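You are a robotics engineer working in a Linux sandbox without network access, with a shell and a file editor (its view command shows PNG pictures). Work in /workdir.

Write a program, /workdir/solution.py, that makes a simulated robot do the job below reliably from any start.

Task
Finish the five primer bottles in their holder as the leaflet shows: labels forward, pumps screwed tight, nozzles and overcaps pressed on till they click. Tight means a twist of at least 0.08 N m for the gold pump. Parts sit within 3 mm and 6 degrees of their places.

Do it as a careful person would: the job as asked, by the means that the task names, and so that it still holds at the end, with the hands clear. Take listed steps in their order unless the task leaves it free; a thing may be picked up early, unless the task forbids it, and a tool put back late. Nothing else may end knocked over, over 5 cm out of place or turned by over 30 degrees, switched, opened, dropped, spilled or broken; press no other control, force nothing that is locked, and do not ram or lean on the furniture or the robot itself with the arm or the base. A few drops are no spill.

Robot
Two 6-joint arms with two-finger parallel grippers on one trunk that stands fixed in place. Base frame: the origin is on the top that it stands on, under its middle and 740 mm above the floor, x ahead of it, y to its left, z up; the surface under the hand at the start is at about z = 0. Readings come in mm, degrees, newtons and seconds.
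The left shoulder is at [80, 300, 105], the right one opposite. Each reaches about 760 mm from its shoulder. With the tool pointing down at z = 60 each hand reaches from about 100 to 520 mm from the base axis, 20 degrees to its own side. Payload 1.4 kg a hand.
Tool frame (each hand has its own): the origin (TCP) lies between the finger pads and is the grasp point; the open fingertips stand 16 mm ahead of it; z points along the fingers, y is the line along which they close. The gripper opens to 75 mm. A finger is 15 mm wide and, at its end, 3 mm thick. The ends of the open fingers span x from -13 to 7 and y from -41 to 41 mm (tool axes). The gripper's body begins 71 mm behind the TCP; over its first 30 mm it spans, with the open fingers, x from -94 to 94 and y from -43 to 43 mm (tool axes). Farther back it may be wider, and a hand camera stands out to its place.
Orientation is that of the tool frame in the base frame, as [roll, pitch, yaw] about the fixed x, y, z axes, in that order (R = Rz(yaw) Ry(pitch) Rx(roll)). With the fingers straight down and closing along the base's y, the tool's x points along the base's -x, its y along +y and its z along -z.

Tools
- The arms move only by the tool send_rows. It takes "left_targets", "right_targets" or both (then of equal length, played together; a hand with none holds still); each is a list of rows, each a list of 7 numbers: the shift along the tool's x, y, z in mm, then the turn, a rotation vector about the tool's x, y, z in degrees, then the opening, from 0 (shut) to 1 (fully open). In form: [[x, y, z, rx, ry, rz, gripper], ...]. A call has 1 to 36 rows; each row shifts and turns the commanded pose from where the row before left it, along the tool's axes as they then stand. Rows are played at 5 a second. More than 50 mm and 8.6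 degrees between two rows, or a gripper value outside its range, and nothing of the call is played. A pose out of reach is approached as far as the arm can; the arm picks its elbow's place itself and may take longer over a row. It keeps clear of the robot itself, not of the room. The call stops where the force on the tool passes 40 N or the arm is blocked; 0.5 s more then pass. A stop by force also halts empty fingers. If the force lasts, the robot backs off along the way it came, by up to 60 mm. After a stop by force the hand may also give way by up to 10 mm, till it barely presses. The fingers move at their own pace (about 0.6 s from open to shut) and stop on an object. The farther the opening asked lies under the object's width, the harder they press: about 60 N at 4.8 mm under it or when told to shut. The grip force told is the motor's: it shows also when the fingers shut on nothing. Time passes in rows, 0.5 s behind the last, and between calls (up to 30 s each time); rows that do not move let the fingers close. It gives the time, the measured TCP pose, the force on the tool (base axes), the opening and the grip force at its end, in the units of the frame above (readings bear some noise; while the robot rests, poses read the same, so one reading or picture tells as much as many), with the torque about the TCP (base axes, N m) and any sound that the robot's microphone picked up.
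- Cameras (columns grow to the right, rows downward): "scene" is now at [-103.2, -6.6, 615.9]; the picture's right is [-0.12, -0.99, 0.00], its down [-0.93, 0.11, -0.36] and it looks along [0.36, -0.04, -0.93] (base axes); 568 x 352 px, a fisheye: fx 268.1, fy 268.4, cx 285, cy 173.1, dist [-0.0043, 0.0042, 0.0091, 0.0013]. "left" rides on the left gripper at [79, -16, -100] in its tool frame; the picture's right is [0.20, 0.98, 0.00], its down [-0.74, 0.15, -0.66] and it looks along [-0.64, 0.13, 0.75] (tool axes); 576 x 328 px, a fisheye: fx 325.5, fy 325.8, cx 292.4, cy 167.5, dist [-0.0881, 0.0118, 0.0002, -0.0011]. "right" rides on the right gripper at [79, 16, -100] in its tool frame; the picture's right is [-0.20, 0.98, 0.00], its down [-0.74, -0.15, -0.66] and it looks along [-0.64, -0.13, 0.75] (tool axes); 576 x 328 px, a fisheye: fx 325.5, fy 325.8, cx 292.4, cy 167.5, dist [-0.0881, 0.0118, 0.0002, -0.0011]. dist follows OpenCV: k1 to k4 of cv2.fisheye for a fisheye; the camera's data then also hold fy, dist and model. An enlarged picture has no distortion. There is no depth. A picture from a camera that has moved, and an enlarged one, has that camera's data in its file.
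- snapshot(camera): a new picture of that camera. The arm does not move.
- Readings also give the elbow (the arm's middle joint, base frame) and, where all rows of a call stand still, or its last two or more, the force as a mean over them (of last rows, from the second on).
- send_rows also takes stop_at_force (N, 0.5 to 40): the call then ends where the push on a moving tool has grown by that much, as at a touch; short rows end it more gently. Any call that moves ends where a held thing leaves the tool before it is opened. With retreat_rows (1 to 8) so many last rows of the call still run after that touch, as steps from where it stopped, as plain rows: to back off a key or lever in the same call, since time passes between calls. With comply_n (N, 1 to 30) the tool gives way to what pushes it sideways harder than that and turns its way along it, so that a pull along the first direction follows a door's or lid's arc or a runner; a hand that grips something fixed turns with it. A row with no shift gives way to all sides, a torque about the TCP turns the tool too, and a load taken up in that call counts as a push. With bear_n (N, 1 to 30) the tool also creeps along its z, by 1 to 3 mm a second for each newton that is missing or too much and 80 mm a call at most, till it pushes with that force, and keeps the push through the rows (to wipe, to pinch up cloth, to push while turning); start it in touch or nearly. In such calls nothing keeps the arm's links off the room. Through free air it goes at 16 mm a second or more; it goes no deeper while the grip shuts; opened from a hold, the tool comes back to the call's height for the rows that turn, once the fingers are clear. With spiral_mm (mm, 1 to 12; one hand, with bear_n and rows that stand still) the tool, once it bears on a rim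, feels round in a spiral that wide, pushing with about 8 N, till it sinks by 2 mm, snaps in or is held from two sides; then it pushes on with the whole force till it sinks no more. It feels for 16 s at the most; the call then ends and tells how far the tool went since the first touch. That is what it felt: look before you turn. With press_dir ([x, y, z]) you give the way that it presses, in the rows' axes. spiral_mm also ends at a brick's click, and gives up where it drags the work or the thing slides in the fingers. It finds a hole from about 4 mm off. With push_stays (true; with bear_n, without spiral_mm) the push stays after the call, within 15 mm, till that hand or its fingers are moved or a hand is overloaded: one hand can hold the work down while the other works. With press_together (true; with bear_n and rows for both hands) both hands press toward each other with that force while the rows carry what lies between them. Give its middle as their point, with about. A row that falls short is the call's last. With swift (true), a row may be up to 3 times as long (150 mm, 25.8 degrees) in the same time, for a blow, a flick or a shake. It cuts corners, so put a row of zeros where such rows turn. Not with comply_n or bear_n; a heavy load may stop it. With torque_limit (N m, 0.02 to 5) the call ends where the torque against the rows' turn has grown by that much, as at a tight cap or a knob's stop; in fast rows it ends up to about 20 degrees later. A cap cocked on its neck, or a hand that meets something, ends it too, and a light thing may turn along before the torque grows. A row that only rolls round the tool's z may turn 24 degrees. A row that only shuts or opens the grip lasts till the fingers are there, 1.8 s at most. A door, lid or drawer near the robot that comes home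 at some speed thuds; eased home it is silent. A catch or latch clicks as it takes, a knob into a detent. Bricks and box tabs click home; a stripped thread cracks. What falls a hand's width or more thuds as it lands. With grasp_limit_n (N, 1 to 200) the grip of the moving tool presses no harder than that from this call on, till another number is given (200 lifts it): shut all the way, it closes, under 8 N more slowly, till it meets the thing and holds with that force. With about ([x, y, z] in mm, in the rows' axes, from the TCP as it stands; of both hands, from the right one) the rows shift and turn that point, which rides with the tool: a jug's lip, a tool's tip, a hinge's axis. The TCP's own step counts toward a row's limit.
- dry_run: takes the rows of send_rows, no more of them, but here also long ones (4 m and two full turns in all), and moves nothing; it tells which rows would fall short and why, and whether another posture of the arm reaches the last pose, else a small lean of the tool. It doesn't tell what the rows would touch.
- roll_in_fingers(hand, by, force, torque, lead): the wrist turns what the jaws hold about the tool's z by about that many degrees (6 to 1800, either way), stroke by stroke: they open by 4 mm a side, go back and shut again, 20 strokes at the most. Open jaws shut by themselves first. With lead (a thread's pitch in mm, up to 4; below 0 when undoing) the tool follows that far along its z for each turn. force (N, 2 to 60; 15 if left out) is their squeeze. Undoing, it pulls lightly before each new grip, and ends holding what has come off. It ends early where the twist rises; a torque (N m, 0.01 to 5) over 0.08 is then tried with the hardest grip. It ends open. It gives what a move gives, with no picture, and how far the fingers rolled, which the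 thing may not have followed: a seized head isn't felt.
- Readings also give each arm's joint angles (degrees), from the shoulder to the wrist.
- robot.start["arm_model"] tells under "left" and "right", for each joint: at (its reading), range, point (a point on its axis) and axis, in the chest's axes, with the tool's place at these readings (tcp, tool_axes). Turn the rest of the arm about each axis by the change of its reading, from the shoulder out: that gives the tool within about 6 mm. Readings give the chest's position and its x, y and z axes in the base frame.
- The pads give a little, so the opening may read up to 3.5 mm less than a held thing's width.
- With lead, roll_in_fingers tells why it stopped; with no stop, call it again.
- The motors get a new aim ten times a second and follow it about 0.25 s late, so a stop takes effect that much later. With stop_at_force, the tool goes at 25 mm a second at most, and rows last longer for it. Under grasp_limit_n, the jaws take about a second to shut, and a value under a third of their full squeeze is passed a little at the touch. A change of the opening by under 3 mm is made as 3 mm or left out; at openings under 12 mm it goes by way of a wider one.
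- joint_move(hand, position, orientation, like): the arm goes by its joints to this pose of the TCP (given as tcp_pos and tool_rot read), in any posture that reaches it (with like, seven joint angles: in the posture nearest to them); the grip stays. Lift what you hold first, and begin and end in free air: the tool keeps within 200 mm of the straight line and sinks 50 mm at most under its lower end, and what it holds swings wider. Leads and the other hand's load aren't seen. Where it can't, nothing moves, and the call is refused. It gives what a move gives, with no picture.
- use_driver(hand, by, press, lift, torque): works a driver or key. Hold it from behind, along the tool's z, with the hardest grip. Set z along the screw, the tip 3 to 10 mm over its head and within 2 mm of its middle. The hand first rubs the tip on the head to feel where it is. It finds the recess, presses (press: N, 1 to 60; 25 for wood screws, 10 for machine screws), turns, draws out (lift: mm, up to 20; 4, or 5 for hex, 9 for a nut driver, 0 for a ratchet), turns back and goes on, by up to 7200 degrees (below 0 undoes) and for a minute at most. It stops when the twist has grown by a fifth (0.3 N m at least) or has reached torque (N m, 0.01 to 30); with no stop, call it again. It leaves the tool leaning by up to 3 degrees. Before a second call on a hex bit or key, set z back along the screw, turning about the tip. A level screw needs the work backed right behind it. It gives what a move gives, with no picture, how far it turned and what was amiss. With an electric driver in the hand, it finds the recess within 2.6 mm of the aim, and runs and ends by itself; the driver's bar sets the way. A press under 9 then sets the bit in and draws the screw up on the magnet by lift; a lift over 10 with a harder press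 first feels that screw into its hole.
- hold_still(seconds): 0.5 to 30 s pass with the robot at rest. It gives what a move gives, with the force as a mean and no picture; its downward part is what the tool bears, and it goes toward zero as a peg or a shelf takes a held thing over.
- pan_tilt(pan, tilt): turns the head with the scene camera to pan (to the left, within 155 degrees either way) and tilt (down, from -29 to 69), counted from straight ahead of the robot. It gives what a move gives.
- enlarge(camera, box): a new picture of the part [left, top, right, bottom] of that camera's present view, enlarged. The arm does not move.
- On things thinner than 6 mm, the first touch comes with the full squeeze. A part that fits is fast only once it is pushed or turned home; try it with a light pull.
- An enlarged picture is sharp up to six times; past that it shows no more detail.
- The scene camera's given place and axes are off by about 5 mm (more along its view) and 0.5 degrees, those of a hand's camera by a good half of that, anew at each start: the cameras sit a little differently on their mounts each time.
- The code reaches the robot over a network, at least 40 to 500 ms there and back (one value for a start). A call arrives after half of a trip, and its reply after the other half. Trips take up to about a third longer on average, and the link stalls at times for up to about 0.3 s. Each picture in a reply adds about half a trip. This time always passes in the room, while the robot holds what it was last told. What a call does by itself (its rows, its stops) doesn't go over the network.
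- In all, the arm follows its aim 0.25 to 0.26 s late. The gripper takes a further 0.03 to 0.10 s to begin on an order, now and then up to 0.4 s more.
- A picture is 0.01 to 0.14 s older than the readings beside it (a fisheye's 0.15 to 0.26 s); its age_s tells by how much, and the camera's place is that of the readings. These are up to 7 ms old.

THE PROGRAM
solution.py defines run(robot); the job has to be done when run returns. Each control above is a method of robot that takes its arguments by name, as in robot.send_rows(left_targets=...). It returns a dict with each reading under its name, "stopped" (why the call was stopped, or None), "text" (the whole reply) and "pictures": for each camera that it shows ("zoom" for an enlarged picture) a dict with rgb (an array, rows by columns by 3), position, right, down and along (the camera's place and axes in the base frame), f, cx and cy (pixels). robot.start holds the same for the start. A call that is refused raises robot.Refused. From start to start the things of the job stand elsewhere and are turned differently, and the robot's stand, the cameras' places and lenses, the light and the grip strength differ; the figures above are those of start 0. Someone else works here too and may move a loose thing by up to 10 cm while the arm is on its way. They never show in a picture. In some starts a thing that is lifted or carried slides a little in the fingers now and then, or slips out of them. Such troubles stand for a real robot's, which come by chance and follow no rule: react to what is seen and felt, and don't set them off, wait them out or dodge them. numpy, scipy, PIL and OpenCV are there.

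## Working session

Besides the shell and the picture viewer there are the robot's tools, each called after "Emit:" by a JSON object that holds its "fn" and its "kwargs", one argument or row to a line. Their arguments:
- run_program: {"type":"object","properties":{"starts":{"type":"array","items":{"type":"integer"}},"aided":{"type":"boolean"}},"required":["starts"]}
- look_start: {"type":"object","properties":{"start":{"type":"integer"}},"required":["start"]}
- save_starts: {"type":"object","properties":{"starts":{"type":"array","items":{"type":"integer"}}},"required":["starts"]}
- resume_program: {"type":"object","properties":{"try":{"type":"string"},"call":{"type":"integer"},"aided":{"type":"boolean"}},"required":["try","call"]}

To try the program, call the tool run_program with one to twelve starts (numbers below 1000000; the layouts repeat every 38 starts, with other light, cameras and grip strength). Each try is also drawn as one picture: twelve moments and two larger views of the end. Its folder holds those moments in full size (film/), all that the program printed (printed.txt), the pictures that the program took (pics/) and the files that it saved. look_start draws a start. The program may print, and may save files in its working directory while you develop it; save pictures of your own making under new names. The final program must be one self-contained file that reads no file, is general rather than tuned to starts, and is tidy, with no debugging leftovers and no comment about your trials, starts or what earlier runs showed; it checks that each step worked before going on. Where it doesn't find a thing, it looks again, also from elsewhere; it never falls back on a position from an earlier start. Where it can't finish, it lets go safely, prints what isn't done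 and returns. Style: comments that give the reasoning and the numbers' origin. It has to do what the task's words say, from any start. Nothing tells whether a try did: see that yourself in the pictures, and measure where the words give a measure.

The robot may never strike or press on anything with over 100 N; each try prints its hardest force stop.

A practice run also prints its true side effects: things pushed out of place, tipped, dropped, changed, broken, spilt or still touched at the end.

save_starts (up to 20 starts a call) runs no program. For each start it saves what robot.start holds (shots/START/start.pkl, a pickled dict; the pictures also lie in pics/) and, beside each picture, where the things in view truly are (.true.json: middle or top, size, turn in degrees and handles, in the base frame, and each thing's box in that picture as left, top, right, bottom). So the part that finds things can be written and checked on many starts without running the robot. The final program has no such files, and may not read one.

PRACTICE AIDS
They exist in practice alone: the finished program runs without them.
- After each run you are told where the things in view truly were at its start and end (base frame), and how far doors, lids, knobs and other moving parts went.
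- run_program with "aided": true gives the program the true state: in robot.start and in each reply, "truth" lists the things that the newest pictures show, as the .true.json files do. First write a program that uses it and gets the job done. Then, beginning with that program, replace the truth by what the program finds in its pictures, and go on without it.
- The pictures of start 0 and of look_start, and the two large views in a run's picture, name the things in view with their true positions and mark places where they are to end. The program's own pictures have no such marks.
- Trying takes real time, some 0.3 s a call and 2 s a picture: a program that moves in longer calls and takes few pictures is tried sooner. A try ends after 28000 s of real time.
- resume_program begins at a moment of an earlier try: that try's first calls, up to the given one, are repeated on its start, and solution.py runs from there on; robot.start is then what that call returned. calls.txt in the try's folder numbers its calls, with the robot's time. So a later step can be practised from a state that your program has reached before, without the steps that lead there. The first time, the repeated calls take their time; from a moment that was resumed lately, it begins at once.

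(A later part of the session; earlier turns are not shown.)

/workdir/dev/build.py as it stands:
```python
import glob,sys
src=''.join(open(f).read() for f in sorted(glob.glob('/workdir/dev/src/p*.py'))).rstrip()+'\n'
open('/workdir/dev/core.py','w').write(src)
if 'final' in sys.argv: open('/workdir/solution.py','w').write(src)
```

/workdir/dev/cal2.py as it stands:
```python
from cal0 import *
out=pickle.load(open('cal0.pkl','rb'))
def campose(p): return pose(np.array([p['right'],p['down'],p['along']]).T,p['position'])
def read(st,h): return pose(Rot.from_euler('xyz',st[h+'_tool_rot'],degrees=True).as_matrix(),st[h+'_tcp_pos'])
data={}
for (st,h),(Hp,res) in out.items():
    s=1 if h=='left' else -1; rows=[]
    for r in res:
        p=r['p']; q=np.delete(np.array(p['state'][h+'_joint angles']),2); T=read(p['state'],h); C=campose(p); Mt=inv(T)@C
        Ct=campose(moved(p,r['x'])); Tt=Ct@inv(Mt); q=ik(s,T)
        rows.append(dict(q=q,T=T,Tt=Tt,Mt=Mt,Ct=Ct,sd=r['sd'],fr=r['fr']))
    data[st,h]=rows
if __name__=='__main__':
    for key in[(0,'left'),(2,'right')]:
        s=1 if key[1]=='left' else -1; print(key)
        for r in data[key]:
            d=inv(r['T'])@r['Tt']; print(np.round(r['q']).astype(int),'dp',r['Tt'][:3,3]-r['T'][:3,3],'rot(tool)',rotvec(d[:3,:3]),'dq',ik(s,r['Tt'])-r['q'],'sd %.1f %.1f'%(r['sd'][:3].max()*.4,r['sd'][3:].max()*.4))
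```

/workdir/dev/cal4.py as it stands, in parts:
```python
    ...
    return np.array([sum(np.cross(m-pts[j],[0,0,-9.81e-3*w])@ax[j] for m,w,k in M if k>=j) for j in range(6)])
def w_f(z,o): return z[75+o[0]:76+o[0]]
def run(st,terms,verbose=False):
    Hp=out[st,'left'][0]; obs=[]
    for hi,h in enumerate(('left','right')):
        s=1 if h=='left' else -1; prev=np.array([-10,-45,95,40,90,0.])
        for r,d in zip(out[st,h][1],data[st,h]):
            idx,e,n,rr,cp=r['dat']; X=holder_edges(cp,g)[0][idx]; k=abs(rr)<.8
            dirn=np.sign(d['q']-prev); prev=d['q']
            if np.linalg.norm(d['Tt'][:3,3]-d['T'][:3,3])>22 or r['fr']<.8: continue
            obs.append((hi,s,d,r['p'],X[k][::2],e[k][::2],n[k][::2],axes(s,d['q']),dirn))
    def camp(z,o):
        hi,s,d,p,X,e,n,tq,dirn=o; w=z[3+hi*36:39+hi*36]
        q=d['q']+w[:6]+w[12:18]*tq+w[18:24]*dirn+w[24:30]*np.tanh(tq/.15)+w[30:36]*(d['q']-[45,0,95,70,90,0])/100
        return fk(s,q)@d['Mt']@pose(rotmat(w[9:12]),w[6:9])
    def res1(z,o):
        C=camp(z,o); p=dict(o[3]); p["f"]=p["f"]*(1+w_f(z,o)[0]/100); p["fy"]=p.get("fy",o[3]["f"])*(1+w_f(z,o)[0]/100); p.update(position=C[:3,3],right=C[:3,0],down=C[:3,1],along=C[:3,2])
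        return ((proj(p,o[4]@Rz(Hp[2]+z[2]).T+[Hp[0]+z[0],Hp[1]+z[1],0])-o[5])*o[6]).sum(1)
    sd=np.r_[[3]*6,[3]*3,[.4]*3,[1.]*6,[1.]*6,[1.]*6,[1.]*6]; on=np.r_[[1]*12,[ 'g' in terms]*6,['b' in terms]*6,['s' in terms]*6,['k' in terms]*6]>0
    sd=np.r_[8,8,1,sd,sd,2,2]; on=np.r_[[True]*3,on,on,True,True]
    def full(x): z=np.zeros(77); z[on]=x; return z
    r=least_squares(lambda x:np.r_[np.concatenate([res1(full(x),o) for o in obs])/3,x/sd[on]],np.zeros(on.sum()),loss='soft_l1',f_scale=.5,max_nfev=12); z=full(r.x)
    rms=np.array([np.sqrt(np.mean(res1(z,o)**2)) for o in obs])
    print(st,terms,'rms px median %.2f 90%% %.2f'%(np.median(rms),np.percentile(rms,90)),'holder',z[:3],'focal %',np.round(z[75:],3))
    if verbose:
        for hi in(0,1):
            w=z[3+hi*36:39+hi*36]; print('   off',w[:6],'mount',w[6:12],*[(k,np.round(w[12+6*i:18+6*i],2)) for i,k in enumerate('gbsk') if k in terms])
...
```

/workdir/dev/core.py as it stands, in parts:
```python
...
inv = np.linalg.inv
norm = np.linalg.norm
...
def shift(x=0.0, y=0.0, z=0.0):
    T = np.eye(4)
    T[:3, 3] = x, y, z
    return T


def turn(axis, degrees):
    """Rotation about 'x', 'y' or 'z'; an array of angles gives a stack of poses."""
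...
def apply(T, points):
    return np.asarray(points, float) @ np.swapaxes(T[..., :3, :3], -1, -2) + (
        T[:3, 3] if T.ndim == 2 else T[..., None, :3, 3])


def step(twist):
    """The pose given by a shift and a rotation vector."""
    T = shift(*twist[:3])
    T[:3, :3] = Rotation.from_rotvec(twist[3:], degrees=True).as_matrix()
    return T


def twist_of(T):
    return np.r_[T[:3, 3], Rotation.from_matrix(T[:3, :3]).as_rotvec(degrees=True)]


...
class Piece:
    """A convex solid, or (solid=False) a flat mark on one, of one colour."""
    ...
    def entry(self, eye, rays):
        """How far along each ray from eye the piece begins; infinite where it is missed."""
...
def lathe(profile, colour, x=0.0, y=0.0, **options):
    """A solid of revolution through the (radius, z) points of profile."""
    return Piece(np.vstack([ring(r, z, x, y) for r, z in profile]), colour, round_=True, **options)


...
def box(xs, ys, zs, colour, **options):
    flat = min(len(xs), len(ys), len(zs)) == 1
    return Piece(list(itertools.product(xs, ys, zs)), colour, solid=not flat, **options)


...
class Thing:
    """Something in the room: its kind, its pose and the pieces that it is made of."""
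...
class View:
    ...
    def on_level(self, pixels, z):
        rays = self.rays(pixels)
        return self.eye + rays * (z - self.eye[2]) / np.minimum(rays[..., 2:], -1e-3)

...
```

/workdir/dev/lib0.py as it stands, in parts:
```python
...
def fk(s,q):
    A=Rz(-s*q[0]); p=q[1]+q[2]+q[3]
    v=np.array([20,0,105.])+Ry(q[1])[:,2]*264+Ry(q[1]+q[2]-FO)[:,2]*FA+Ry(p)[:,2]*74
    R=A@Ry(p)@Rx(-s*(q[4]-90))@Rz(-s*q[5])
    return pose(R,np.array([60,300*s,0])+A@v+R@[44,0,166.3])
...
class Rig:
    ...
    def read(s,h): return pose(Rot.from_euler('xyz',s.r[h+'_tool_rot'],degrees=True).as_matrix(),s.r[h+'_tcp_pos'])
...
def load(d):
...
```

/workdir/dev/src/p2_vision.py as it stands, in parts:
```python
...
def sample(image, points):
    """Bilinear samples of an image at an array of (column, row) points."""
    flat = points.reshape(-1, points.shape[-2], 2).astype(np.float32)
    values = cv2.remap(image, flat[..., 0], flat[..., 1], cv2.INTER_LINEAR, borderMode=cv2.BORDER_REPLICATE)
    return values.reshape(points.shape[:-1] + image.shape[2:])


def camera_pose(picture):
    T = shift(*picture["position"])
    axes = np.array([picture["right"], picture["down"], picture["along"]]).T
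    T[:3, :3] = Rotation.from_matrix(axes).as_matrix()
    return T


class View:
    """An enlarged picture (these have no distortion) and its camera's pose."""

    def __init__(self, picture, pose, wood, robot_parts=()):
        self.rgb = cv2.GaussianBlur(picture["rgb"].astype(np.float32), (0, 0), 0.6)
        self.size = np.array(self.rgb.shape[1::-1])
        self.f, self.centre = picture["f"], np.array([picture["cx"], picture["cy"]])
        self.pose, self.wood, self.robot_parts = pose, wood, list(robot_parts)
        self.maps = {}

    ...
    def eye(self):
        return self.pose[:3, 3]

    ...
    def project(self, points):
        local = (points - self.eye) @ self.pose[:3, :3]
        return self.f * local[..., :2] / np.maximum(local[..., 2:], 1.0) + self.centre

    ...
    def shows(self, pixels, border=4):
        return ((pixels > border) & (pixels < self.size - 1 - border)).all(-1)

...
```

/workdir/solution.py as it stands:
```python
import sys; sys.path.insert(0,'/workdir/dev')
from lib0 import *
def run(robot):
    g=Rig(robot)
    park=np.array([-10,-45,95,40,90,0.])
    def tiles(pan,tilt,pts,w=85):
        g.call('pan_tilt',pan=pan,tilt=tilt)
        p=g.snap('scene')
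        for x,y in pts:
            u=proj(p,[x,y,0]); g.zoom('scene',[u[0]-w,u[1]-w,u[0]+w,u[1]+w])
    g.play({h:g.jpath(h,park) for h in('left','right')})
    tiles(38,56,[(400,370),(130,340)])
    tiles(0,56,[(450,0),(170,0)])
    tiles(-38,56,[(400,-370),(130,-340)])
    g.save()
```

```bash
cd /workdir/dev; python3 cal3.py x gb 2>&1 | grep rms; python3 cal4.py x 2>&1 | grep rms; sed -e 's/z\[75+o\[0\]:76+o\[0\]\]/z[75+3*o[0]:78+3*o[0]]/' -e 's/sd,sd,2,2\]/sd,sd,2,3,3,2,3,3]/' -e 's/on,on,True,True\]/on,on,[True]*6]/' -e 's/np.zeros(77)/np.zeros(81)/' -e 's/p.update(position/p["cx"]=p["cx"]+w_f(z,o)[1]; p["cy"]=p["cy"]+w_f(z,o)[2]; p.update(position/' cal4.py > cal5.py;  python3 cal5.py gb 2>&1 | grep rms; grep -n "p=" cal0.py cal2.py | head
```

```text
0 x rms px median 0.65 90% 1.01 holder [-6.9  2.4 -0.6]
0 gb rms px median 0.37 90% 0.71 holder [-7.3  2.7 -0.4]
1 x rms px median 0.62 90% 1.05 holder [ 4.   5.  -1.8]
1 gb rms px median 0.52 90% 0.95 holder [ 1.9  1.8 -2.1]
2 x rms px median 0.72 90% 1.29 holder [ 4.6  0.5 -1.3]
2 gb rms px median 0.52 90% 0.88 holder [ 5.7  1.  -1.1]
3 x rms px median 0.59 90% 0.89 holder [ 3.9 11.3  0.3]
3 gb rms px median 0.44 90% 0.69 holder [ 3.  10.2  0.1]
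0 x rms px median 0.63 90% 0.96 holder [-7.   2.4 -0.5] focal % [-1.6  0.6]
1 x rms px median 0.63 90% 1.06 holder [ 4.   5.1 -1.8] focal % [-1.  -0.6]
2 x rms px median 0.72 90% 1.23 holder [ 4.6  0.5 -1.3] focal % [-1.2 -0. ]
3 x rms px median 0.59 90% 0.90 holder [ 3.8 11.4  0.3] focal % [-0.2  0.2]
0 gb rms px median 0.37 90% 0.69 holder [-7.3  2.8 -0.4] focal % [-0.7 -0.3 -0.1  0.4 -0.2 -1.5]
1 gb rms px median 0.47 90% 0.89 holder [ 2.4  2.5 -2. ] focal % [ 0.1  0.4 -0.3 -0.5  0.1  0.6]
2 gb rms px median 0.51 90% 0.91 holder [ 5.6  1.  -1.1] focal % [-0.8 -0.1 -0.8  0.3 -1.1 -0.7]
3 gb rms px median 0.43 90% 0.69 holder [ 3.  10.7  0.1] focal % [-0.1 -0.1  0.3  0.4  0.3  0.7]
cal0.py:9:def holder_edges(cam,g,step=5):
cal0.py:85:        p=P[1]; F=feat(p); Hp=np.array([c[0],c[1],0.])
cal0.py:88:            Xl=(X-[Hp[0],Hp[1],0])@Rz(Hp[2]); r=least_squares(lambda h:((proj(p,Xl@Rz(h[2]).T+[h[0],h[1],0])-e)*n).sum(1)[v],Hp,loss='cauchy',f_scale=R/5); Hp=r.x
cal0.py:93:                x,fr,n,sd,dat=fit(p,Hp,g,M); res.append(dict(p={k:v for k,v in p.items() if k!='rgb'},x=x,fr=fr,n=n,sd=sd,dat=dat))
cal2.py:9:        p=r['p']; q=np.delete(np.array(p['state'][h+'_joint angles']),2); T=read(p['state'],h); C=campose(p); Mt=inv(T)@C
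```

```bash
cd /workdir/dev; cat > src/p3_kinematics.py <<'E'


# ======================================================================================
# The arms: kinematics and bodies
# ======================================================================================

# Link lengths and ranges are those of robot.start["arm_model"], less its fixed third entry.
# side is +1 for the left arm and -1 for its mirror image. All functions take stacks, too.
LIMITS = np.array([[-148, 173], [-88, 118], [2, 175], [-88, 88], [2, 178], [-118, 118]], float)
UPPER_ARM, FOREARM, WRIST, TCP = 264.0, (-60.0, 0.0, 245.0), 74.0, (44.0, 0.0, 166.3)
FULL_OPENING = 75.0


def arm_base(side):
    return np.array([60.0, 300.0 * side, 0.0])


def link_poses(side, q):
    """The frames of shoulder, upper arm, forearm, wrist, hand motor and hand; each lies on its joint."""
    q = np.moveaxis(np.asarray(q, float), -1, 0)
    shoulder = shift(*arm_base(side)) @ turn("z", -side * q[0])
    upper = shoulder @ shift(20, 0, 105) @ turn("y", q[1])
    fore = upper @ shift(z=UPPER_ARM) @ turn("y", q[2])
    wrist = fore @ shift(*FOREARM) @ turn("y", q[3])
    motor = wrist @ shift(z=WRIST) @ turn("x", -side * (q[4] - 90))
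    return shoulder, upper, fore, wrist, motor, motor @ turn("z", -side * q[5])


def forward(side, q):
    return link_poses(side, q)[-1] @ shift(*TCP)


def inverse(side, T):
    """The joint angles (elbow up) for a pose of the tool; not a number where it is too far."""
    R = T[..., :3, :3]
    x, y, z = np.moveaxis(T[..., :3, 3] - R @ TCP - arm_base(side), -1, 0)
    swing = np.degrees(np.arctan2(y, x))
    M = turn("z", -swing)[..., :3, :3] @ R
    pitch = (np.arctan2(M[..., 0, 2], M[..., 2, 2]) + np.pi / 4) % (2 * np.pi) - np.pi / 4
    out, high = np.hypot(x, y) - 20 - WRIST * np.sin(pitch), z - 105 - WRIST * np.cos(pitch)
    fore = norm(FOREARM)
    cosine = (out ** 2 + high ** 2 - UPPER_ARM ** 2 - fore ** 2) / (2 * UPPER_ARM * fore)
    bend = np.arccos(np.where(abs(cosine) <= 1, cosine, np.nan))
    lift = np.arctan2(out, high) - np.arctan2(fore * np.sin(bend), UPPER_ARM + fore * np.cos(bend))
    elbow = bend + np.arctan2(-FOREARM[0], FOREARM[2])
    sideways = np.pi / 2 + side * np.arcsin(np.clip(M[..., 1, 2], -1, 1))
    roll = -side * np.arctan2(M[..., 1, 0], M[..., 1, 1])
    return np.degrees(np.stack([-side * np.radians(swing), lift, elbow, pitch - lift - elbow, sideways, roll], -1))


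def joint_room(q):
    """How many degrees the tightest joint has left; the elbow counts as straight at 25."""
    room = np.minimum(q - LIMITS[:, 0] - (0, 0, 23, 0, 10, 0), LIMITS[:, 1] - (0, 0, 0, 0, 10, 0) - q).min(-1)
    return np.nan_to_num(room, nan=-90.0)


def hand_pose(point, yaw, lean):
    """Fingers down at point, then tipped by lean toward the heading yaw; the camera is behind them."""
    T = turn("z", yaw) @ turn("y", 180 - np.asarray(lean, float))
    T[..., :3, 3] = point
    return T


def gravity_torques(side, q):
    """The links' weight on each joint, in N m; rough masses do, as the flex is fitted anyway."""
    frames = link_poses(side, q)
    masses = ((1, (0, 0, 132), 1.4), (2, (-30, 0, 122), 1.0), (3, (0, 0, 37), 0.45),
              (4, (0, 0, 0), 0.35), (5, (9, 0, 71), 0.7))
    axes = ((2, -side), (1, 1), (1, 1), (1, 1), (0, -side), (2, -side))
    torques = np.zeros(6)
    for link, centre, mass in masses:
        for joint, (axis, sign) in enumerate(axes[:link + 1]):
            x, y, _ = apply(frames[link], centre) - frames[joint][:3, 3]
            torques[joint] += sign * 9.81e-3 * mass * (frames[joint][:2, axis] @ (-y, x))
    return torques


# A finger as measured with the other hand's camera: z, its back edge's x, and its thickness.
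FINGER = np.array([(16, -6, 2.6), (0, -20, 5), (-8, -28, 6.5), (-38, -55, 17), (-60, -95, 26)], float)
FINGER_FRONT = 6.5


def hand_pieces(side, opening):
    """The hand in the tool's frame, for telling what it hides."""
    pieces = []
    for sign, rows in itertools.product((1, -1), (FINGER[:4], FINGER[3:])):
        corners = [(x, sign * (opening / 2 + y), z) for z, back, thick in rows
                   for x in (back - 1, FINGER_FRONT + 0.7) for y in (-0.5, thick + 0.7)]
        pieces.append(Piece(corners, "robot"))
    half = max(48, opening / 2 + 32)
    return pieces + [box((-97, 9), (-half, half), (-102, -60), "robot"),
                     box((-78, -10), (-34, 34), (-200, -100), "robot")]


CAMERA_PIECES = {side: [box((-10, 90), (-25, 25), (-132, -104), "robot"),
                        box((68, 108), (-18 * side - 20, -18 * side + 20), (-131, -91), "robot")]
                 for side in (1, -1)}
LINK_PIECES = ([lathe([(52, 0), (52, 150)], "robot", x=10)],
               [box((-48, 48), (-42, 42), (-30, 310), "robot")],
               [Piece([(x + dx, y, z) for x, z in ((-20, -30), (-60, 60), (-60, 280))
                       for dx in (-42, 42) for y in (-45, 45)], "robot")],
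               [box((-42, 42), (-45, 45), (-35, 110), "robot")])


def hand_balls(side, opening):
    """The hand in the tool's frame as balls (x, y, z, radius), for keeping it clear of things."""
    balls = []
    for z in (14.7, 11, 6, 0, -6, -13, -21, -30, -40, -52):
        back, thick = (np.interp(-z, -FINGER[:, 0], FINGER[:, k]) for k in (1, 2))
        for x in np.linspace(back + thick / 2, FINGER_FRONT - thick / 2, 5):
            balls += [(x, sign * (opening + thick) / 2, z, thick / 2) for sign in (1, -1)]
    half = max(48, opening / 2 + 32) - 16
    balls += [(x, y, -81, 21) for x in np.linspace(-80, -8, 5) for y in np.linspace(-half, half, 6)]
    balls += [(-44, 0, z, 34) for z in (-110, -135, -160)]
    balls += [(x, -side * x / 5, -118, 14) for x in (0, 20, 40, 60)] + [(88, -18 * side, -111, 22)]
    return np.array(balls)


LINK_BALLS = {1: np.array([(0, 0, z, 45) for z in np.linspace(110, 264, 5)]),
              2: np.array([(-60, 0, z, 42) for z in np.linspace(50, 245, 6)]),
              3: np.array([(0, 0, 37, 42), (0, 0, 74, 45)])}
E
cat > src/p4_robot.py <<'E'


# ======================================================================================
# Driving the robot
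# ======================================================================================

class Trouble(Exception):
    """A step did not work out; whoever catches this looks again and tries anew."""


class Arm:
    """One arm. Poses and joint angles are the true ones unless they are called read or aim."""

    def __init__(self, rig, name):
        self.rig, self.name, self.side = rig, name, 1 if name == "left" else -1
        self.read = rig.tool_reading(name)
        self.aim, self.aim_known = self.read, False
        self.given_mount = inv(self.read) @ camera_pose(rig.robot.start["pictures"][name])
        self.errors = ERROR_MEAN.copy()
        self.play = np.zeros(6)
        self.opening, self.held = FULL_OPENING, None

    # The readings are the motors'. The links lie off them by a fixed offset, by their flex
    # under their weight, and by the gears' play, which trails each joint's last motion.
    def bias(self, q, errors=None, play=None):
        errors, play = self.errors if errors is None else errors, self.play if play is None else play
        return errors[:6] + errors[6:12] * gravity_torques(self.side, q) - errors[12:18] * play

    def camera_for(self, read_q, errors=None, play=None):
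        errors = self.errors if errors is None else errors
        return forward(self.side, read_q + self.bias(read_q, errors, play)) @ self.given_mount @ step(errors[18:])

    @property
    def mount(self):
        return self.given_mount @ step(self.errors[18:])

    @property
    def read_q(self):
        return inverse(self.side, self.read)

    @property
    def q(self):
        return self.read_q + self.bias(self.read_q)

    @property
    def pose(self):
        return forward(self.side, self.q)

    @property
    def width(self):
        return self.rig.readings[self.name + "_gripper_width"]

    def note(self, read):
        """Take a new reading of the tool's pose."""
        before, self.read = self.read_q, read
        self.play = np.clip(self.play + (self.read_q - before) / 0.1, -1, 1)

    def body(self, with_camera=True):
        frames = link_poses(self.side, self.q)
        hand = hand_pieces(self.side, self.width) + CAMERA_PIECES[self.side] * with_camera
        return [Thing("robot", self.pose, hand)] + [
            Thing("robot", frame, pieces) for frame, pieces in zip(frames, LINK_PIECES)]

    def rows_to(self, aims):
        rows = []
        for aim in aims:
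            rows.append([*map(float, twist_of(inv(self.aim) @ aim)), self.opening / FULL_OPENING])
            self.aim = aim
        return rows

    def aims_along(self, corners, pace):
        """Aims along straight lines in joint space; pace 1 is just within the limit of a row."""
        aims, here = [], inverse(self.side, self.aim)
        for corner in corners:
            fine = np.linspace(here, corner, 60)
            poses = forward(self.side, fine)
            steps = inv(poses[:-1]) @ poses[1:]
            sizes = np.maximum(norm(steps[:, :3, 3], axis=1) / 48,
                               np.degrees(Rotation.from_matrix(steps[:, :3, :3]).magnitude()) / 8.2)
            run = np.r_[0, np.cumsum(sizes + 1e-9)] / pace
            at = np.interp(np.linspace(0, run[-1], int(run[-1]) + 2)[1:], run, np.linspace(0, 1, 60))
            aims += list(forward(self.side, here + at[:, None] * (corner - here)))
            here = corner
        return aims


# Offsets of the joints, their flex in degrees per N m, their play, and the camera's mount.
ERROR_MEAN = np.r_[np.zeros(6), 0, 0.05, 0.15, 0.2, 1.0, 0, 0.1, 0.04, 0.04, 0.04, 0.04, 0.08, np.zeros(6)]
ERROR_SPREAD = np.r_[1.8, 1.5, 1.8, 2.2, 2.0, 3.0, 0.01, 0.07, 0.15, 0.4, 0.7, 0.1, [0.06] * 6, [2.5] * 3, [0.3] * 3]


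class Rig:
    """The robot's controls, its newest readings and its cameras."""

    def __init__(self, robot):
        self.robot, self.readings = robot, robot.start
        self.arms = [Arm(self, "left"), Arm(self, "right")]
        self.lenses = robot.start["pictures"]
        self.wood = {name: wood_colour(picture) for name, picture in self.lenses.items()}
        self.head, self.head_error = camera_pose(self.lenses["scene"]), np.eye(4)

    def tool_reading(self, name):
        T = shift(*self.readings[name + "_tcp_pos"])
        T[:3, :3] = Rotation.from_euler("xyz", self.readings[name + "_tool_rot"], degrees=True).as_matrix()
        return T

    def call(self, control, **arguments):
        reply = getattr(self.robot, control)(**arguments)
        if "left_tcp_pos" in reply:
            self.readings = reply
            for arm in self.arms:
                arm.note(self.tool_reading(arm.name))
        return reply

    def play(self, aims, **options):
        """Send each arm through its aims. Gives the last reply; after a stop the rest is dropped."""
        count = max(len(each) for each in aims.values())
        aims = {arm: list(each) + [each[-1]] * (count - len(each)) for arm, each in aims.items()}
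        for first in range(0, count, 36):
            rows = {arm.name + "_targets": arm.rows_to(each[first:first + 36]) for arm, each in aims.items()}
            reply = self.call("send_rows", **rows, **options)
            if reply["stopped"]:
                for arm in aims:
                    arm.aim, arm.aim_known = arm.read, False
                break
        return reply

    def turn_head(self, pan, tilt):
        self.call("pan_tilt", pan=pan, tilt=tilt)
        self.head = camera_pose(self.call("snapshot", camera="scene")["pictures"]["scene"])

    def look(self, arm, points):
        """An enlarged view of these points, from that arm's camera or (with None) the head's."""
        name = arm.name if arm else "scene"
        lens = self.lenses[name]
        pose = arm.pose @ arm.mount if arm else self.head @ self.head_error
        pixels = fisheye_pixels(lens, apply(inv(pose), points))
        size = np.array(lens["rgb"].shape[1::-1])
        low, high = np.clip(pixels.min(0), 0, size), np.clip(pixels.max(0), 0, size)
        half = np.clip((high - low).max() / 2, 48, size / 2)  # 96 px is the sharpest enlargement
        middle = np.clip((low + high) / 2, half, size - half)
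        corners = [int(round(v)) for v in (*(middle - half), *(middle + half))]
        picture = self.call("enlarge", camera=name, box=corners)["pictures"]["zoom"]
        if arm:
            arm.note(camera_pose(picture) @ inv(arm.given_mount))
            pose = arm.pose @ arm.mount
        else:
            pose = camera_pose(picture) @ self.head_error
        parts = [part for each in self.arms for part in each.body(with_camera=each is not arm)]
        return View(picture, pose, self.wood[name], parts)
E
python3 - <<'E'
import re
p='/workdir/dev/src/p2_vision.py'
s=open(p).read()
s=s.replace('''class View:
''','''def fisheye_pixels(lens, points):
    """Where points, given in the camera's axes, lie in its whole picture."""
    off = np.hypot(points[..., :1], points[..., 1:2]) + 1e-9
    angle = np.minimum(np.arctan2(off, points[..., 2:]), 1.5)
    bent = angle * (1 + sum(k * angle ** (2 * n + 2) for n, k in enumerate(lens["dist"])))
    return points[..., :2] / off * bent * (lens["f"], lens["fy"]) + (lens["cx"], lens["cy"])


def wood_colour(picture):
    """The bench's colour in a whole picture: the commonest hue among the brownish pixels."""
    rgb = cv2.blur(picture["rgb"].astype(np.float32), (5, 5)).reshape(-1, 3) + 4
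    chroma = np.log(rgb[:, ::2] / rgb[:, 1:2])
    brown = (chroma[:, 0] > 0.08) & (chroma[:, 1] < -0.15) & (rgb[:, 1] > 40)
    typical = brown & (norm(chroma - np.median(chroma[brown], 0), axis=1) < 0.08)
    return np.median(rgb[typical], 0) - 4


class View:
''')
open(p,'w').write(s)
E
python3 build.py; cat > t8.py <<'E'
from core import *
import lib0,pickle,glob
np.set_printoptions(precision=2,suppress=True,linewidth=200)
rng=np.random.default_rng(0)
for s in (1,-1):
    q=rng.uniform([-60,-30,40,-60,30,-110],[90,80,150,80,150,110],(200,6))
    T=forward(s,q); print(abs(T-np.array([lib0.fk(s,a) for a in q])).max(), np.nanmedian(abs(inverse(s,T)-q).max(1)), (abs(inverse(s,T)-q).max(1)<1e-6).mean())
print(gravity_torques(1,[0,25,76,79,70,0]))
for k in range(0,20,2):
    st=pickle.load(open(f'../shots/{k}/start.pkl','rb'))
    print(k,*[np.round(wood_colour(p)) for p in st['pictures'].values()])
for d in sorted(glob.glob('../runs/00[58]_start*'))[:11]:
    P=[p for p in lib0.load(d) if p['zoom']]
    xs,ys=np.meshgrid(np.arange(100,500,8.),np.arange(-200,400,8.)); X=np.stack([xs,ys,xs*0],-1).reshape(-1,3); tab=[]
    for p in P:
        v=View(p,camera_pose(p),None); u=v.project(X); m=v.shows(u); tab.append(sample(v.rgb,u[m]))
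    k=int(d.split('start')[1]); st=pickle.load(open(f'../shots/{k}/start.pkl','rb'))
    print(k,np.median(np.vstack(tab),0),wood_colour(st['pictures']['scene']))
E
python3 t8.py
```

```text
2.8421709430404007e-13 2.842170943040401e-14 0.995
3.410605131648481e-13 2.1316282072803006e-14 0.985
[ 0.    8.38  4.88 -0.06  0.17 -0.02]
0 [150. 119.  83.] [134. 110.  79.] [140. 110.  74.]
2 [159. 127.  90.] [136. 106.  74.] [148. 121.  87.]
4 [181. 143.  94.] [192. 146.  93.] [195. 143.  91.]
6 [159. 130.  92.] [149. 119.  84.] [161. 126.  88.]
8 [169. 137. 100.] [122. 103.  74.] [141. 115.  84.]
10 [167. 132.  92.] [147. 115.  82.] [138. 105.  71.]
12 [167. 139. 100.] [157. 125.  89.] [171. 139.  99.]
14 [152. 124.  87.] [142. 112.  78.] [151. 120.  83.]
16 [162. 128.  85.] [134. 105.  72.] [140. 108.  73.]
18 [202. 153. 103.] [178. 139.  93.] [164. 121.  78.]
0 [135.93 105.83  76.01] [149.68 118.8   82.88]
1 [151.96 121.47  82.95] [166.52 132.56  88.6 ]
2 [153.46 121.17  87.64] [158.68 126.56  90.04]
3 [143.2  107.88  71.84] [161.84 121.68  78.  ]
4 [175.79 139.2   91.52] [180.52 143.2   94.08]
5 [141.45 111.06  82.24] [152.32 120.72  86.24]
10 [155.3  121.36  87.45] [167.4  131.64  92.44]
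11 [191.04 150.22 103.53] [205.24 161.16 110.84]
13 [177.35 126.88  85.6 ] [178.76 129.2   85.36]
15 [164.58 126.36  87.84] [172.  133.4  92.2]
17 [149.52 109.06  71.25] [163.56 120.72  78.32]
```

```bash
cd /workdir/dev
cat > harness.py <<'E'
"""Development only: logs every call, and reads such logs back."""
import pickle, glob, cv2, numpy as np, traceback, sys, time
class Logged:
    def __init__(s, robot):
        s.robot=robot; s.start=robot.start; s.Refused=robot.Refused; s.log=[]; s.n=0; s.truth={}
    def __getattr__(s, name):
        f=getattr(s.robot,name)
        def call(**k):
            r=f(**k); s.n+=1; s.last=r
            s.log.append(dict(n=s.n,name=name,args=k,reply={a:b for a,b in r.items() if a!='pictures'},pics={c:{a:b for a,b in p.items() if a!='rgb'} for c,p in r['pictures'].items()}))
            return r
        return call
    def save(s, **extra):
        pickle.dump(s.log,open('log.pkl','wb')); pickle.dump(s.start,open('start.pkl','wb'))
        if extra: pickle.dump(extra,open('extra.pkl','wb'))
def load_run(d):
    files=[f for f in sorted(glob.glob(d+'/pics/*.png')) if '/000_' not in f]
    log=pickle.load(open(d+'/log.pkl','rb')); k=0
    for e in log:
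        for c,p in e['pics'].items():
            p['file']=files[k]; k+=1
    return log
def rgb(p): return dict(p,rgb=cv2.imread(p['file'])[:,:,::-1].copy())
E
cat > ../solution.py <<'E'
import sys; sys.path.insert(0,'/workdir/dev')
from core import *
from harness import Logged
def run(robot):
    robot=Logged(robot); g=Rig(robot); a=g.arms[0]; marks=[]
    q=inverse(1,hand_pose((330,60,130),-35,20))
    g.play({a:a.aims_along([np.array([0,10,80,60,90,0.]),q+[0,-4,0,0,0,0]],1)})
    T=forward(1,q)
    r=g.call('joint_move',hand='left',position=[float(v) for v in T[:3,3]],orientation=[float(v) for v in Rotation.from_matrix(T[:3,:3]).as_euler('xyz',degrees=True)])
    print(r['text'][:300]); a.aim=T
    def rec(tag,pic=True):
        if pic: g.call('enlarge',camera='left',box=[244,120,340,216])
        marks.append((tag,robot.n,a.aim.copy(),a.read.copy(),g.readings['clock']))
    rec('jm')
    for t in (0.5,1,2,4):
        g.call('hold_still',seconds=t); rec('hold',False)
    for j,d,n in ((0,.12,8),(1,.15,7),(2,.15,7),(3,.3,7),(4,.3,6),(5,.3,6)):
        for sgn,m in ((1,n),(-1,2*n),(1,n)):
            for i in range(m):
                q[j]+=sgn*d; g.play({a:[forward(1,q)]}); rec('j%d'%j,j in(0,1,5) and (sgn<0 or i==m-1))
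    robot.save(marks=marks)
E
```

```text
(no output)
```

Emit:
{"fn": "run_program", "kwargs": {
  "starts": [0,1]
}}

```text
start 0: the program ran to its end; ended at 224 s after 219 calls; force stops 0; side effects: none; picture: runs/010_start0/film.png
truly, at the start (base frame, mm): green primer bottle middle [292.0, 362.0, 38.0], turned 12.0 degrees; yellow primer bottle middle [423.0, 209.0, 38.0], turned 169.0 degrees; orange primer bottle middle [285.0, 285.0, 38.0], turned 2.0 degrees; pink primer bottle middle [209.0, 177.0, 38.0], turned -145.0 degrees; purple primer bottle middle [417.0, -66.0, 38.0], turned 22.0 degrees; gold pump middle [429.0, -19.0, 13.0], turned 13.0 degrees; white nozzle middle [213.0, 310.0, 7.0], turned -11.0 degrees; round overcap middle [145.0, -9.0, 15.0], turned -153.0 degrees; gold pump middle [483.0, -159.0, 12.0], turned 132.0 degrees; round overcap middle [172.0, -327.0, 15.0], turned -60.0 degrees; gold pump middle [150.0, -191.0, 12.0], turned 175.0 degrees; round overcap middle [317.0, -298.0, 15.0], turned -124.0 degrees; gold pump middle [529.0, -294.0, 12.0], turned -41.0 degrees; round overcap middle [238.0, -41.0, 15.0], turned -56.0 degrees; gold pump middle [240.0, -294.0, 12.0], turned -46.0 degrees; white nozzle middle [359.0, 227.0, 7.0], turned -113.0 degrees
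truly, at the end (base frame, mm): green primer bottle middle [292.0, 362.0, 38.0], turned 12.0 degrees; yellow primer bottle middle [423.0, 209.0, 38.0], turned 169.0 degrees; orange primer bottle middle [285.0, 285.0, 38.0], turned 2.0 degrees; pink primer bottle middle [209.0, 177.0, 38.0], turned -145.0 degrees; purple primer bottle middle [417.0, -66.0, 38.0], turned 22.0 degrees; gold pump middle [429.0, -19.0, 13.0], turned 13.0 degrees; white nozzle middle [213.0, 310.0, 7.0], turned -11.0 degrees; round overcap middle [145.0, -9.0, 15.0], turned -153.0 degrees; gold pump middle [483.0, -159.0, 12.0], turned 132.0 degrees; round overcap middle [172.0, -327.0, 15.0], turned -60.0 degrees; gold pump middle [150.0, -191.0, 12.0], turned 175.0 degrees; round overcap middle [317.0, -298.0, 15.0], turned -124.0 degrees; gold pump middle [529.0, -294.0, 12.0], turned -41.0 degrees; round overcap middle [238.0, -41.0, 15.0], turned -56.0 degrees; gold pump middle [240.0, -294.0, 12.0], turned -46.0 degrees; white nozzle middle [359.0, 227.0, 7.0], turned -113.0 degrees
clock: 4.0
left_tcp_pos: [330.1, 60.5, 131.7]
left_tool_rot: [-179.9, 20.2, 145.0]
left_ft_force: [-0.8, 0.4, 1.0]
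left_wrist_torque: [0.0, 0.05, -0.02]
left_gripper_width: 75.0
left_finger_force: 0.1
left_joint angles: [41.8, 10.3, 0.0, 91.7, 57.8, 92.3, 6.4]
left_elbow: [110.0, 255.0, 365.1]
right

start 1: the program ran to its end; ended at 163 s after 219 calls; force stops 0; side effects: none; picture: runs/010_start1/film.png
truly, at the start (base frame, mm): green primer bottle middle [385.0, 267.0, 38.0], turned 159.0 degrees; yellow primer bottle middle [457.0, 328.0, 38.0], turned -82.0 degrees; orange primer bottle middle [425.0, 185.0, 38.0], turned -35.0 degrees; pink primer bottle middle [93.0, 152.0, 38.0], turned 128.0 degrees; purple primer bottle middle [476.0, 42.0, 38.0], turned 66.0 degrees; gold pump middle [454.0, -131.0, 12.0], turned 80.0 degrees; round overcap middle [308.0, -248.0, 15.0], turned 113.0 degrees; gold pump middle [260.0, -140.0, 13.0], turned -40.0 degrees; round overcap middle [250.0, -298.0, 15.0], turned 162.0 degrees; gold pump middle [530.0, -260.0, 12.0], turned 83.0 degrees; white nozzle middle [280.0, 313.0, 7.0], turned -40.0 degrees; round overcap middle [426.0, -77.0, 15.0], turned 116.0 degrees; gold pump middle [386.0, 83.0, 12.0], turned -161.0 degrees; round overcap middle [421.0, -6.0, 15.0], turned -169.0 degrees; gold pump middle [168.0, -94.0, 12.0], turned -75.0 degrees; white nozzle middle [370.0, 173.0, 7.0], turned 48.0 degrees
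truly, at the end (base frame, mm): green primer bottle middle [385.0, 267.0, 38.0], turned 159.0 degrees; yellow primer bottle middle [457.0, 328.0, 38.0], turned -82.0 degrees; orange primer bottle middle [425.0, 185.0, 38.0], turned -35.0 degrees; pink primer bottle middle [93.0, 152.0, 38.0], turned 128.0 degrees; purple primer bottle middle [476.0, 42.0, 38.0], turned 66.0 degrees; gold pump middle [454.0, -131.0, 12.0], turned 80.0 degrees; round overcap middle [308.0, -248.0, 15.0], turned 113.0 degrees; gold pump middle [260.0, -140.0, 13.0], turned -40.0 degrees; round overcap middle [250.0, -298.0, 15.0], turned 162.0 degrees; gold pump middle [530.0, -260.0, 12.0], turned 83.0 degrees; white nozzle middle [280.0, 313.0, 7.0], turned -40.0 degrees; round overcap middle [426.0, -77.0, 15.0], turned 116.0 degrees; gold pump middle [386.0, 83.0, 12.0], turned -161.0 degrees; round overcap middle [421.0, -6.0, 15.0], turned -169.0 degrees; gold pump middle [168.0, -94.0, 12.0], turned -75.0 degrees; white nozzle middle [370.0, 173.0, 7.0], turned 48.0 degrees
clock: 3.6
left_tcp_pos: [330.0, 60.2, 131.8]
left_tool_rot: [-179.8, 20.3, 144.9]
left_ft_force: [-0.4, -0.7, 2.1]
left_wrist_torque: [0.06, 0.09, 0.03]
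left_gripper_width: 74.9
left_finger_force: 0.1
left_joint angles: [41.8, 10.3, 0.0, 91.7, 57.8, 92.2, 6.4]
left_elbow: [110.1, 255.1, 364.9]
righ
```

```bash
cd /workdir/dev; cat > t9.py <<'E'
from core import *
from harness import *
np.set_printoptions(precision=2,suppress=True,linewidth=220)
for st in (0,1):
    d=f'../runs/010_start{st}'; log={e['n']:e for e in load_run(d)}; marks=pickle.load(open(d+'/extra.pkl','rb'))['marks']
    q0=inverse(1,marks[0][2]); ref=None
    for tag,n,aim,read,clock in marks[:5]: print(tag,clock,inverse(1,read)-inverse(1,aim),read[:3,3]-aim[:3,3])
    for j in range(6):
        M=[m for m in marks if m[0]=='j%d'%j]
        print('joint',j); print(' cmd ',np.array([(inverse(1,m[2])-q0)[j] for m in M])); print(' read',np.array([(inverse(1,m[3])-q0)[j] for m in M]))
        out=[]; prev=None
        for m in M:
            e=log[m[1]]
            if e['name']!='enlarge': continue
            p=rgb(e['pics']['zoom']); g=cv2.cvtColor(p['rgb'],cv2.COLOR_RGB2GRAY).astype(np.float32); C=camera_pose(p)
            if prev is not None:
                W=np.eye(2,3,dtype=np.float32); v0=View(prev[2],prev[1],None); v1=View(p,C,None); X=v0.on_level(np.array([288.,288]),15.); pred=v1.project(X)-288
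                (sx,sy),_=cv2.phaseCorrelate(prev[0],g,cv2.createHanningWindow((576,576),cv2.CV_32F))
                qa=inverse(1,m[3]); J=View(p,forward(1,qa+np.eye(6)[j]*.1)@inv(m[3])@C,None).project(X)-v1.project(X); J=J/.1
                out.append((pred@J/(J@J),np.array([sx,sy])@J/(J@J)))
            prev=(g,C,p)
        if out: o=np.cumsum(out,0); print(' pic-read',o[:,0]); print(' pic-true',o[:,1])
E
python3 t9.py
```

```text
jm 4.0 [-0.11 -0.24 -0.06  0.09 -0.11 -0.11] [0.1 0.5 1.7]
hold 6.0 [-0.12 -0.26 -0.07  0.11 -0.12 -0.12] [0.1 0.6 1.8]
hold 7.9 [-0.12 -0.26 -0.04  0.09 -0.12 -0.12] [0.1 0.6 1.7]
hold 10.7 [-0.12 -0.26 -0.04  0.09 -0.12 -0.12] [0.1 0.6 1.7]
hold 15.6 [-0.11 -0.28  0.    0.06 -0.11 -0.11] [0.  0.6 1.6]
joint 0
 cmd  [ 0.12  0.24  0.36  0.48  0.6   0.72  0.84  0.96  0.84  0.72  0.6   0.48  0.36  0.24  0.12  0.   -0.12 -0.24 -0.36 -0.48 -0.6  -0.72 -0.84 -0.96 -0.84 -0.72 -0.6  -0.48 -0.36 -0.24 -0.12  0.  ]
 read [-0.06  0.08  0.26  0.44  0.56  0.66  0.69  0.78  0.77  0.63  0.69  0.45  0.44  0.43  0.23  0.08  0.09 -0.22 -0.19 -0.36 -0.51 -0.57 -0.72 -0.86 -0.63 -0.85 -0.63 -0.6  -0.53 -0.34 -0.34 -0.3 ]
 pic-read [-0.03 -0.11 -0.17 -0.28 -0.28 -0.38 -0.59 -0.64 -0.65 -0.86 -0.96 -1.14 -1.33 -1.34 -1.45 -1.68 -1.03]
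 pic-true [-0.    0.01  0.    0.01  0.   -0.05 -0.3  -0.32 -0.34 -0.57 -0.63 -0.82 -1.03 -1.04 -1.12 -1.35 -1.01]
joint 1
 cmd  [ 0.15  0.3   0.45  0.6   0.75  0.9   1.05  0.9   0.75  0.6   0.45  0.3   0.15  0.   -0.15 -0.3  -0.45 -0.6  -0.75 -0.9  -1.05 -0.9  -0.75 -0.6  -0.45 -0.3  -0.15  0.  ]
 read [-0.16 -0.08  0.49  0.48  0.42  0.84  0.82  0.81  0.81  0.86  0.77  0.78  0.45  0.45  0.45  0.06  0.09 -0.29 -0.24 -0.4  -0.59 -0.57 -0.71 -0.61 -0.69 -0.63 -0.71 -0.29]
 pic-read [-0.   -0.01 -0.04 -0.17 -0.16 -0.44 -0.46 -0.46 -0.88 -0.84 -1.19 -1.28 -1.27 -1.5  -0.89]
 pic-true [-0.   -0.    0.01 -0.1  -0.11 -0.38 -0.38 -0.39 -0.8  -0.76 -1.11 -1.23 -1.17 -1.44 -0.84]
joint 2
 cmd  [ 0.15  0.3   0.45  0.6   0.75  0.9   1.05  0.9   0.75  0.6   0.45  0.3   0.15  0.   -0.15 -0.3  -0.45 -0.6  -0.75 -0.9  -1.05 -0.9  -0.75 -0.6  -0.45 -0.3  -0.15  0.  ]
 read [ 0.1   0.13  0.19  0.16  0.1   0.62  1.08  0.83  0.81  0.33  0.25  0.29  0.02 -0.17 -0.14 -0.12 -0.31 -0.45 -0.37 -0.39 -0.74 -0.76 -0.21 -0.34 -0.11 -0.02 -0.15 -0.05]
joint 3
 cmd  [ 0.3  0.6  0.9  1.2  1.5  1.8  2.1  1.8  1.5  1.2  0.9  0.6  0.3  0.  -0.3 -0.6 -0.9 -1.2 -1.5 -1.8 -2.1 -1.8 -1.5 -1.2 -0.9 -0.6 -0.3  0. ]
 read [ 0.    0.02  0.93  0.95  0.99  1.68  1.67  1.8   1.79  1.4   0.97  1.01  0.53  0.12  0.15 -0.13 -0.36 -0.41 -0.93 -1.3  -1.68 -1.67 -1.73 -1.19 -1.29 -1.34 -0.44 -0.4 ]
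joint 4
 cmd  [ 0.3  0.6  0.9  1.2  1.5  1.8  1.5  1.2  0.9  0.6  0.3  0.  -0.3 -0.6 -0.9 -1.2 -1.5 -1.8 -1.5 -1.2 -0.9 -0.6 -0.3  0. ]
 read [ 0.22  0.22  0.69  0.7   1.14  1.72  1.83  1.2   1.26  0.7   0.68  0.19  0.1  -0.56 -0.51 -1.1  -1.11 -1.61 -1.51 -1.52 -0.91 -0.94 -0.42 -0.47]
joint 5
 cmd  [ 0.3  0.6  0.9  1.2  1.5  1.8  1.5  1.2  0.9  0.6  0.3  0.  -0.3 -0.6 -0.9 -1.2 -1.5 -1.8 -1.5 -1.2 -0.9 -0.6 -0.3  0. ]
 read [ 0.18  0.49  0.55  0.84  1.14  1.36  1.63  1.45  1.04  0.61  0.28  0.29  0.02 -0.21 -0.52 -1.03 -1.22 -1.55 -1.56 -1.13 -1.13 -0.85 -0.56 -0.26]
 pic-read [-0.31 -0.06 -0.37 -0.67 -1.04 -1.13 -1.62 -1.81 -2.25 -2.43 -3.08 -3.14 -1.87]
 pic-true [ 0.25  0.67  0.13 -0.33 -0.73 -0.72 -1.14 -0.95 -1.54 -2.15 -2.39 -2.75 -1.24]
jm 3.6 [-0.11 -0.32  0.03 -0.03 -0.24 -0.21] [0.  0.2 1.8]
hold 4.9 [-0.01 -0.33 -0.01  0.02 -0.2  -0.12] [-0.4 -0.2  2. ]
hold 6.6 [-0.01 -0.33  0.01 -0.01 -0.2  -0.12] [-0.4 -0.2  1.9]
hold 9.2 [-0.03 -0.34  0.03 -0.01 -0.21 -0.13] [-0.4 -0.1  1.9]
hold 13.8 [ 0.02 -0.33  0.06 -0.04 -0.09 -0.09] [-0.4 -0.1  1.7]
joint 0
 cmd  [ 0.12  0.24  0.36  0.48  0.6   0.72  0.84  0.96  0.84  0.72  0.6   0.48  0.36  0.24  0.12  0.   -0.12 -0.24 -0.36 -0.48 -0.6  -0.72 -0.84 -0.96 -0.84 -0.72 -0.6  -0.48 -0.36 -0.24 -0.12  0.  ]
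 read [ 0.13  0.13  0.19  0.19  0.48  0.69  0.8   0.9   1.07  0.84  0.87  0.76  0.58  0.36  0.2   0.22  0.02  0.02 -0.26 -0.29 -0.62 -0.68 -0.81 -0.87 -0.82 -0.8  -0.66 -0.6  -0.43 -0.35 -0.37 -0.2 ]
 pic-read [ 0.07 -0.05 -0.05 -0.17 -0.35 -0.54 -0.72 -0.72 -0.95 -0.95 -1.21 -1.26 -1.57 -1.6  -1.79 -1.86 -1.08]
 pic-true [ 0.04  0.04  0.03 -0.03 -0.22 -0.41 -0.58 -0.59 -0.8  -0.81 -1.06 -1.14 -1.35 -1.47 -1.57 -1.71 -1.17]
joint 1
 cmd  [ 0.15  0.3   0.45  0.6   0.75  0.9   1.05  0.9   0.75  0.6   0.45  0.3   0.15  0.   -0.15 -0.3  -0.45 -0.6  -0.75 -0.9  -1.05 -0.9  -0.75 -0.6  -0.45 -0.3  -0.15  0.  ]
 read [-0.09 -0.06  0.19  0.25  0.79  0.92  0.89  0.88  0.85  0.84  0.83  0.6   0.46  0.51  0.34  0.13 -0.17 -0.07 -0.62 -0.65 -0.65 -0.65 -0.74 -0.69 -0.71 -0.45 -0.41 -0.41]
 pic-read [ 0.01 -0.03 -0.03  0.03 -0.22 -0.23 -0.31 -0.59 -0.72 -0.97 -0.97 -1.34 -1.35 -1.35 -1.18]
 pic-true [-0.   -0.04 -0.04  0.03 -0.31 -0.26 -0.35 -0.62 -0.77 -0.96 -1.02 -1.41 -1.42 -1.42 -1.27]
joint 2
 cmd  [ 0.15  0.3   0.45  0.6   0.75  0.9   1.05  0.9   0.75  0.6   0.45  0.3   0.15  0.   -0.15 -0.3  -0.45 -0.6  -0.75 -0.9  -1.05 -0.9  -0.75 -0.6  -0.45 -0.3  -0.15  0.  ]
 read [ 0.    0.23  0.31  0.36  0.62  0.76  1.02  0.96  0.91  0.56  0.43  0.55  0.43 -0.   -0.1  -0.03 -0.11 -0.19 -0.07 -0.46 -0.99 -1.02 -0.9  -0.61 -0.24  0.06  0.07  0.09]
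joint 3
 cmd  [ 0.3  0.6  0.9  1.2  1.5  1.8  2.1  1.8  1.5  1.2  0.9  0.6  0.3  0.  -0.3 -0.6 -0.9 -1.2 -1.5 -1.8 -2.1 -1.8 -1.5 -1.2 -0.9 -0.6 -0.3  0. ]
 read [-0.01  0.56  0.53  0.92  1.54  1.95  1.94  1.94  1.48  1.47  1.09  1.17  0.79  0.19  0.09 -0.36 -0.71 -1.24 -1.4  -1.42 -1.55 -1.79 -1.57 -1.69 -0.96 -0.99 -0.42 -0.46]
joint 4
 cmd  [ 0.3  0.6  0.9  1.2  1.5  1.8  1.5  1.2  0.9  0.6  0.3  0.  -0.3 -0.6 -0.9 -1.2 -1.5 -1.8 -1.5 -1.2 -0.9 -0.6 -0.3  0. ]
 read [ 0.24  0.21  0.5   0.95  1.36  1.54  1.46  1.54  0.94  0.94  0.57  0.07 -0.13 -0.13 -0.73 -0.83 -1.02 -1.52 -1.52 -1.54 -0.9  -0.92 -0.54 -0.12]
joint 5
 cmd  [ 0.3  0.6  0.9  1.2  1.5  1.8  1.5  1.2  0.9  0.6  0.3  0.  -0.3 -0.6 -0.9 -1.2 -1.5 -1.8 -1.5 -1.2 -0.9 -0.6 -0.3  0. ]
 read [ 0.35  0.51  0.67  0.86  1.05  1.48  1.34  1.45  1.09  0.67  0.48  0.32  0.16 -0.35 -0.7  -0.89 -1.16 -1.33 -1.43 -1.43 -0.98 -0.97 -0.77 -0.58]
 pic-read [ 0.31  0.23 -0.16 -0.23 -0.53 -0.3  -0.52 -1.52 -1.58 -1.86 -2.05 -2.14 -1.7 ]
 pic-true [ 0.02  0.03 -0.4  -0.37 -0.74 -0.9  -1.11 -1.73 -2.05 -2.31 -2.63 -2.93 -2.16]
```

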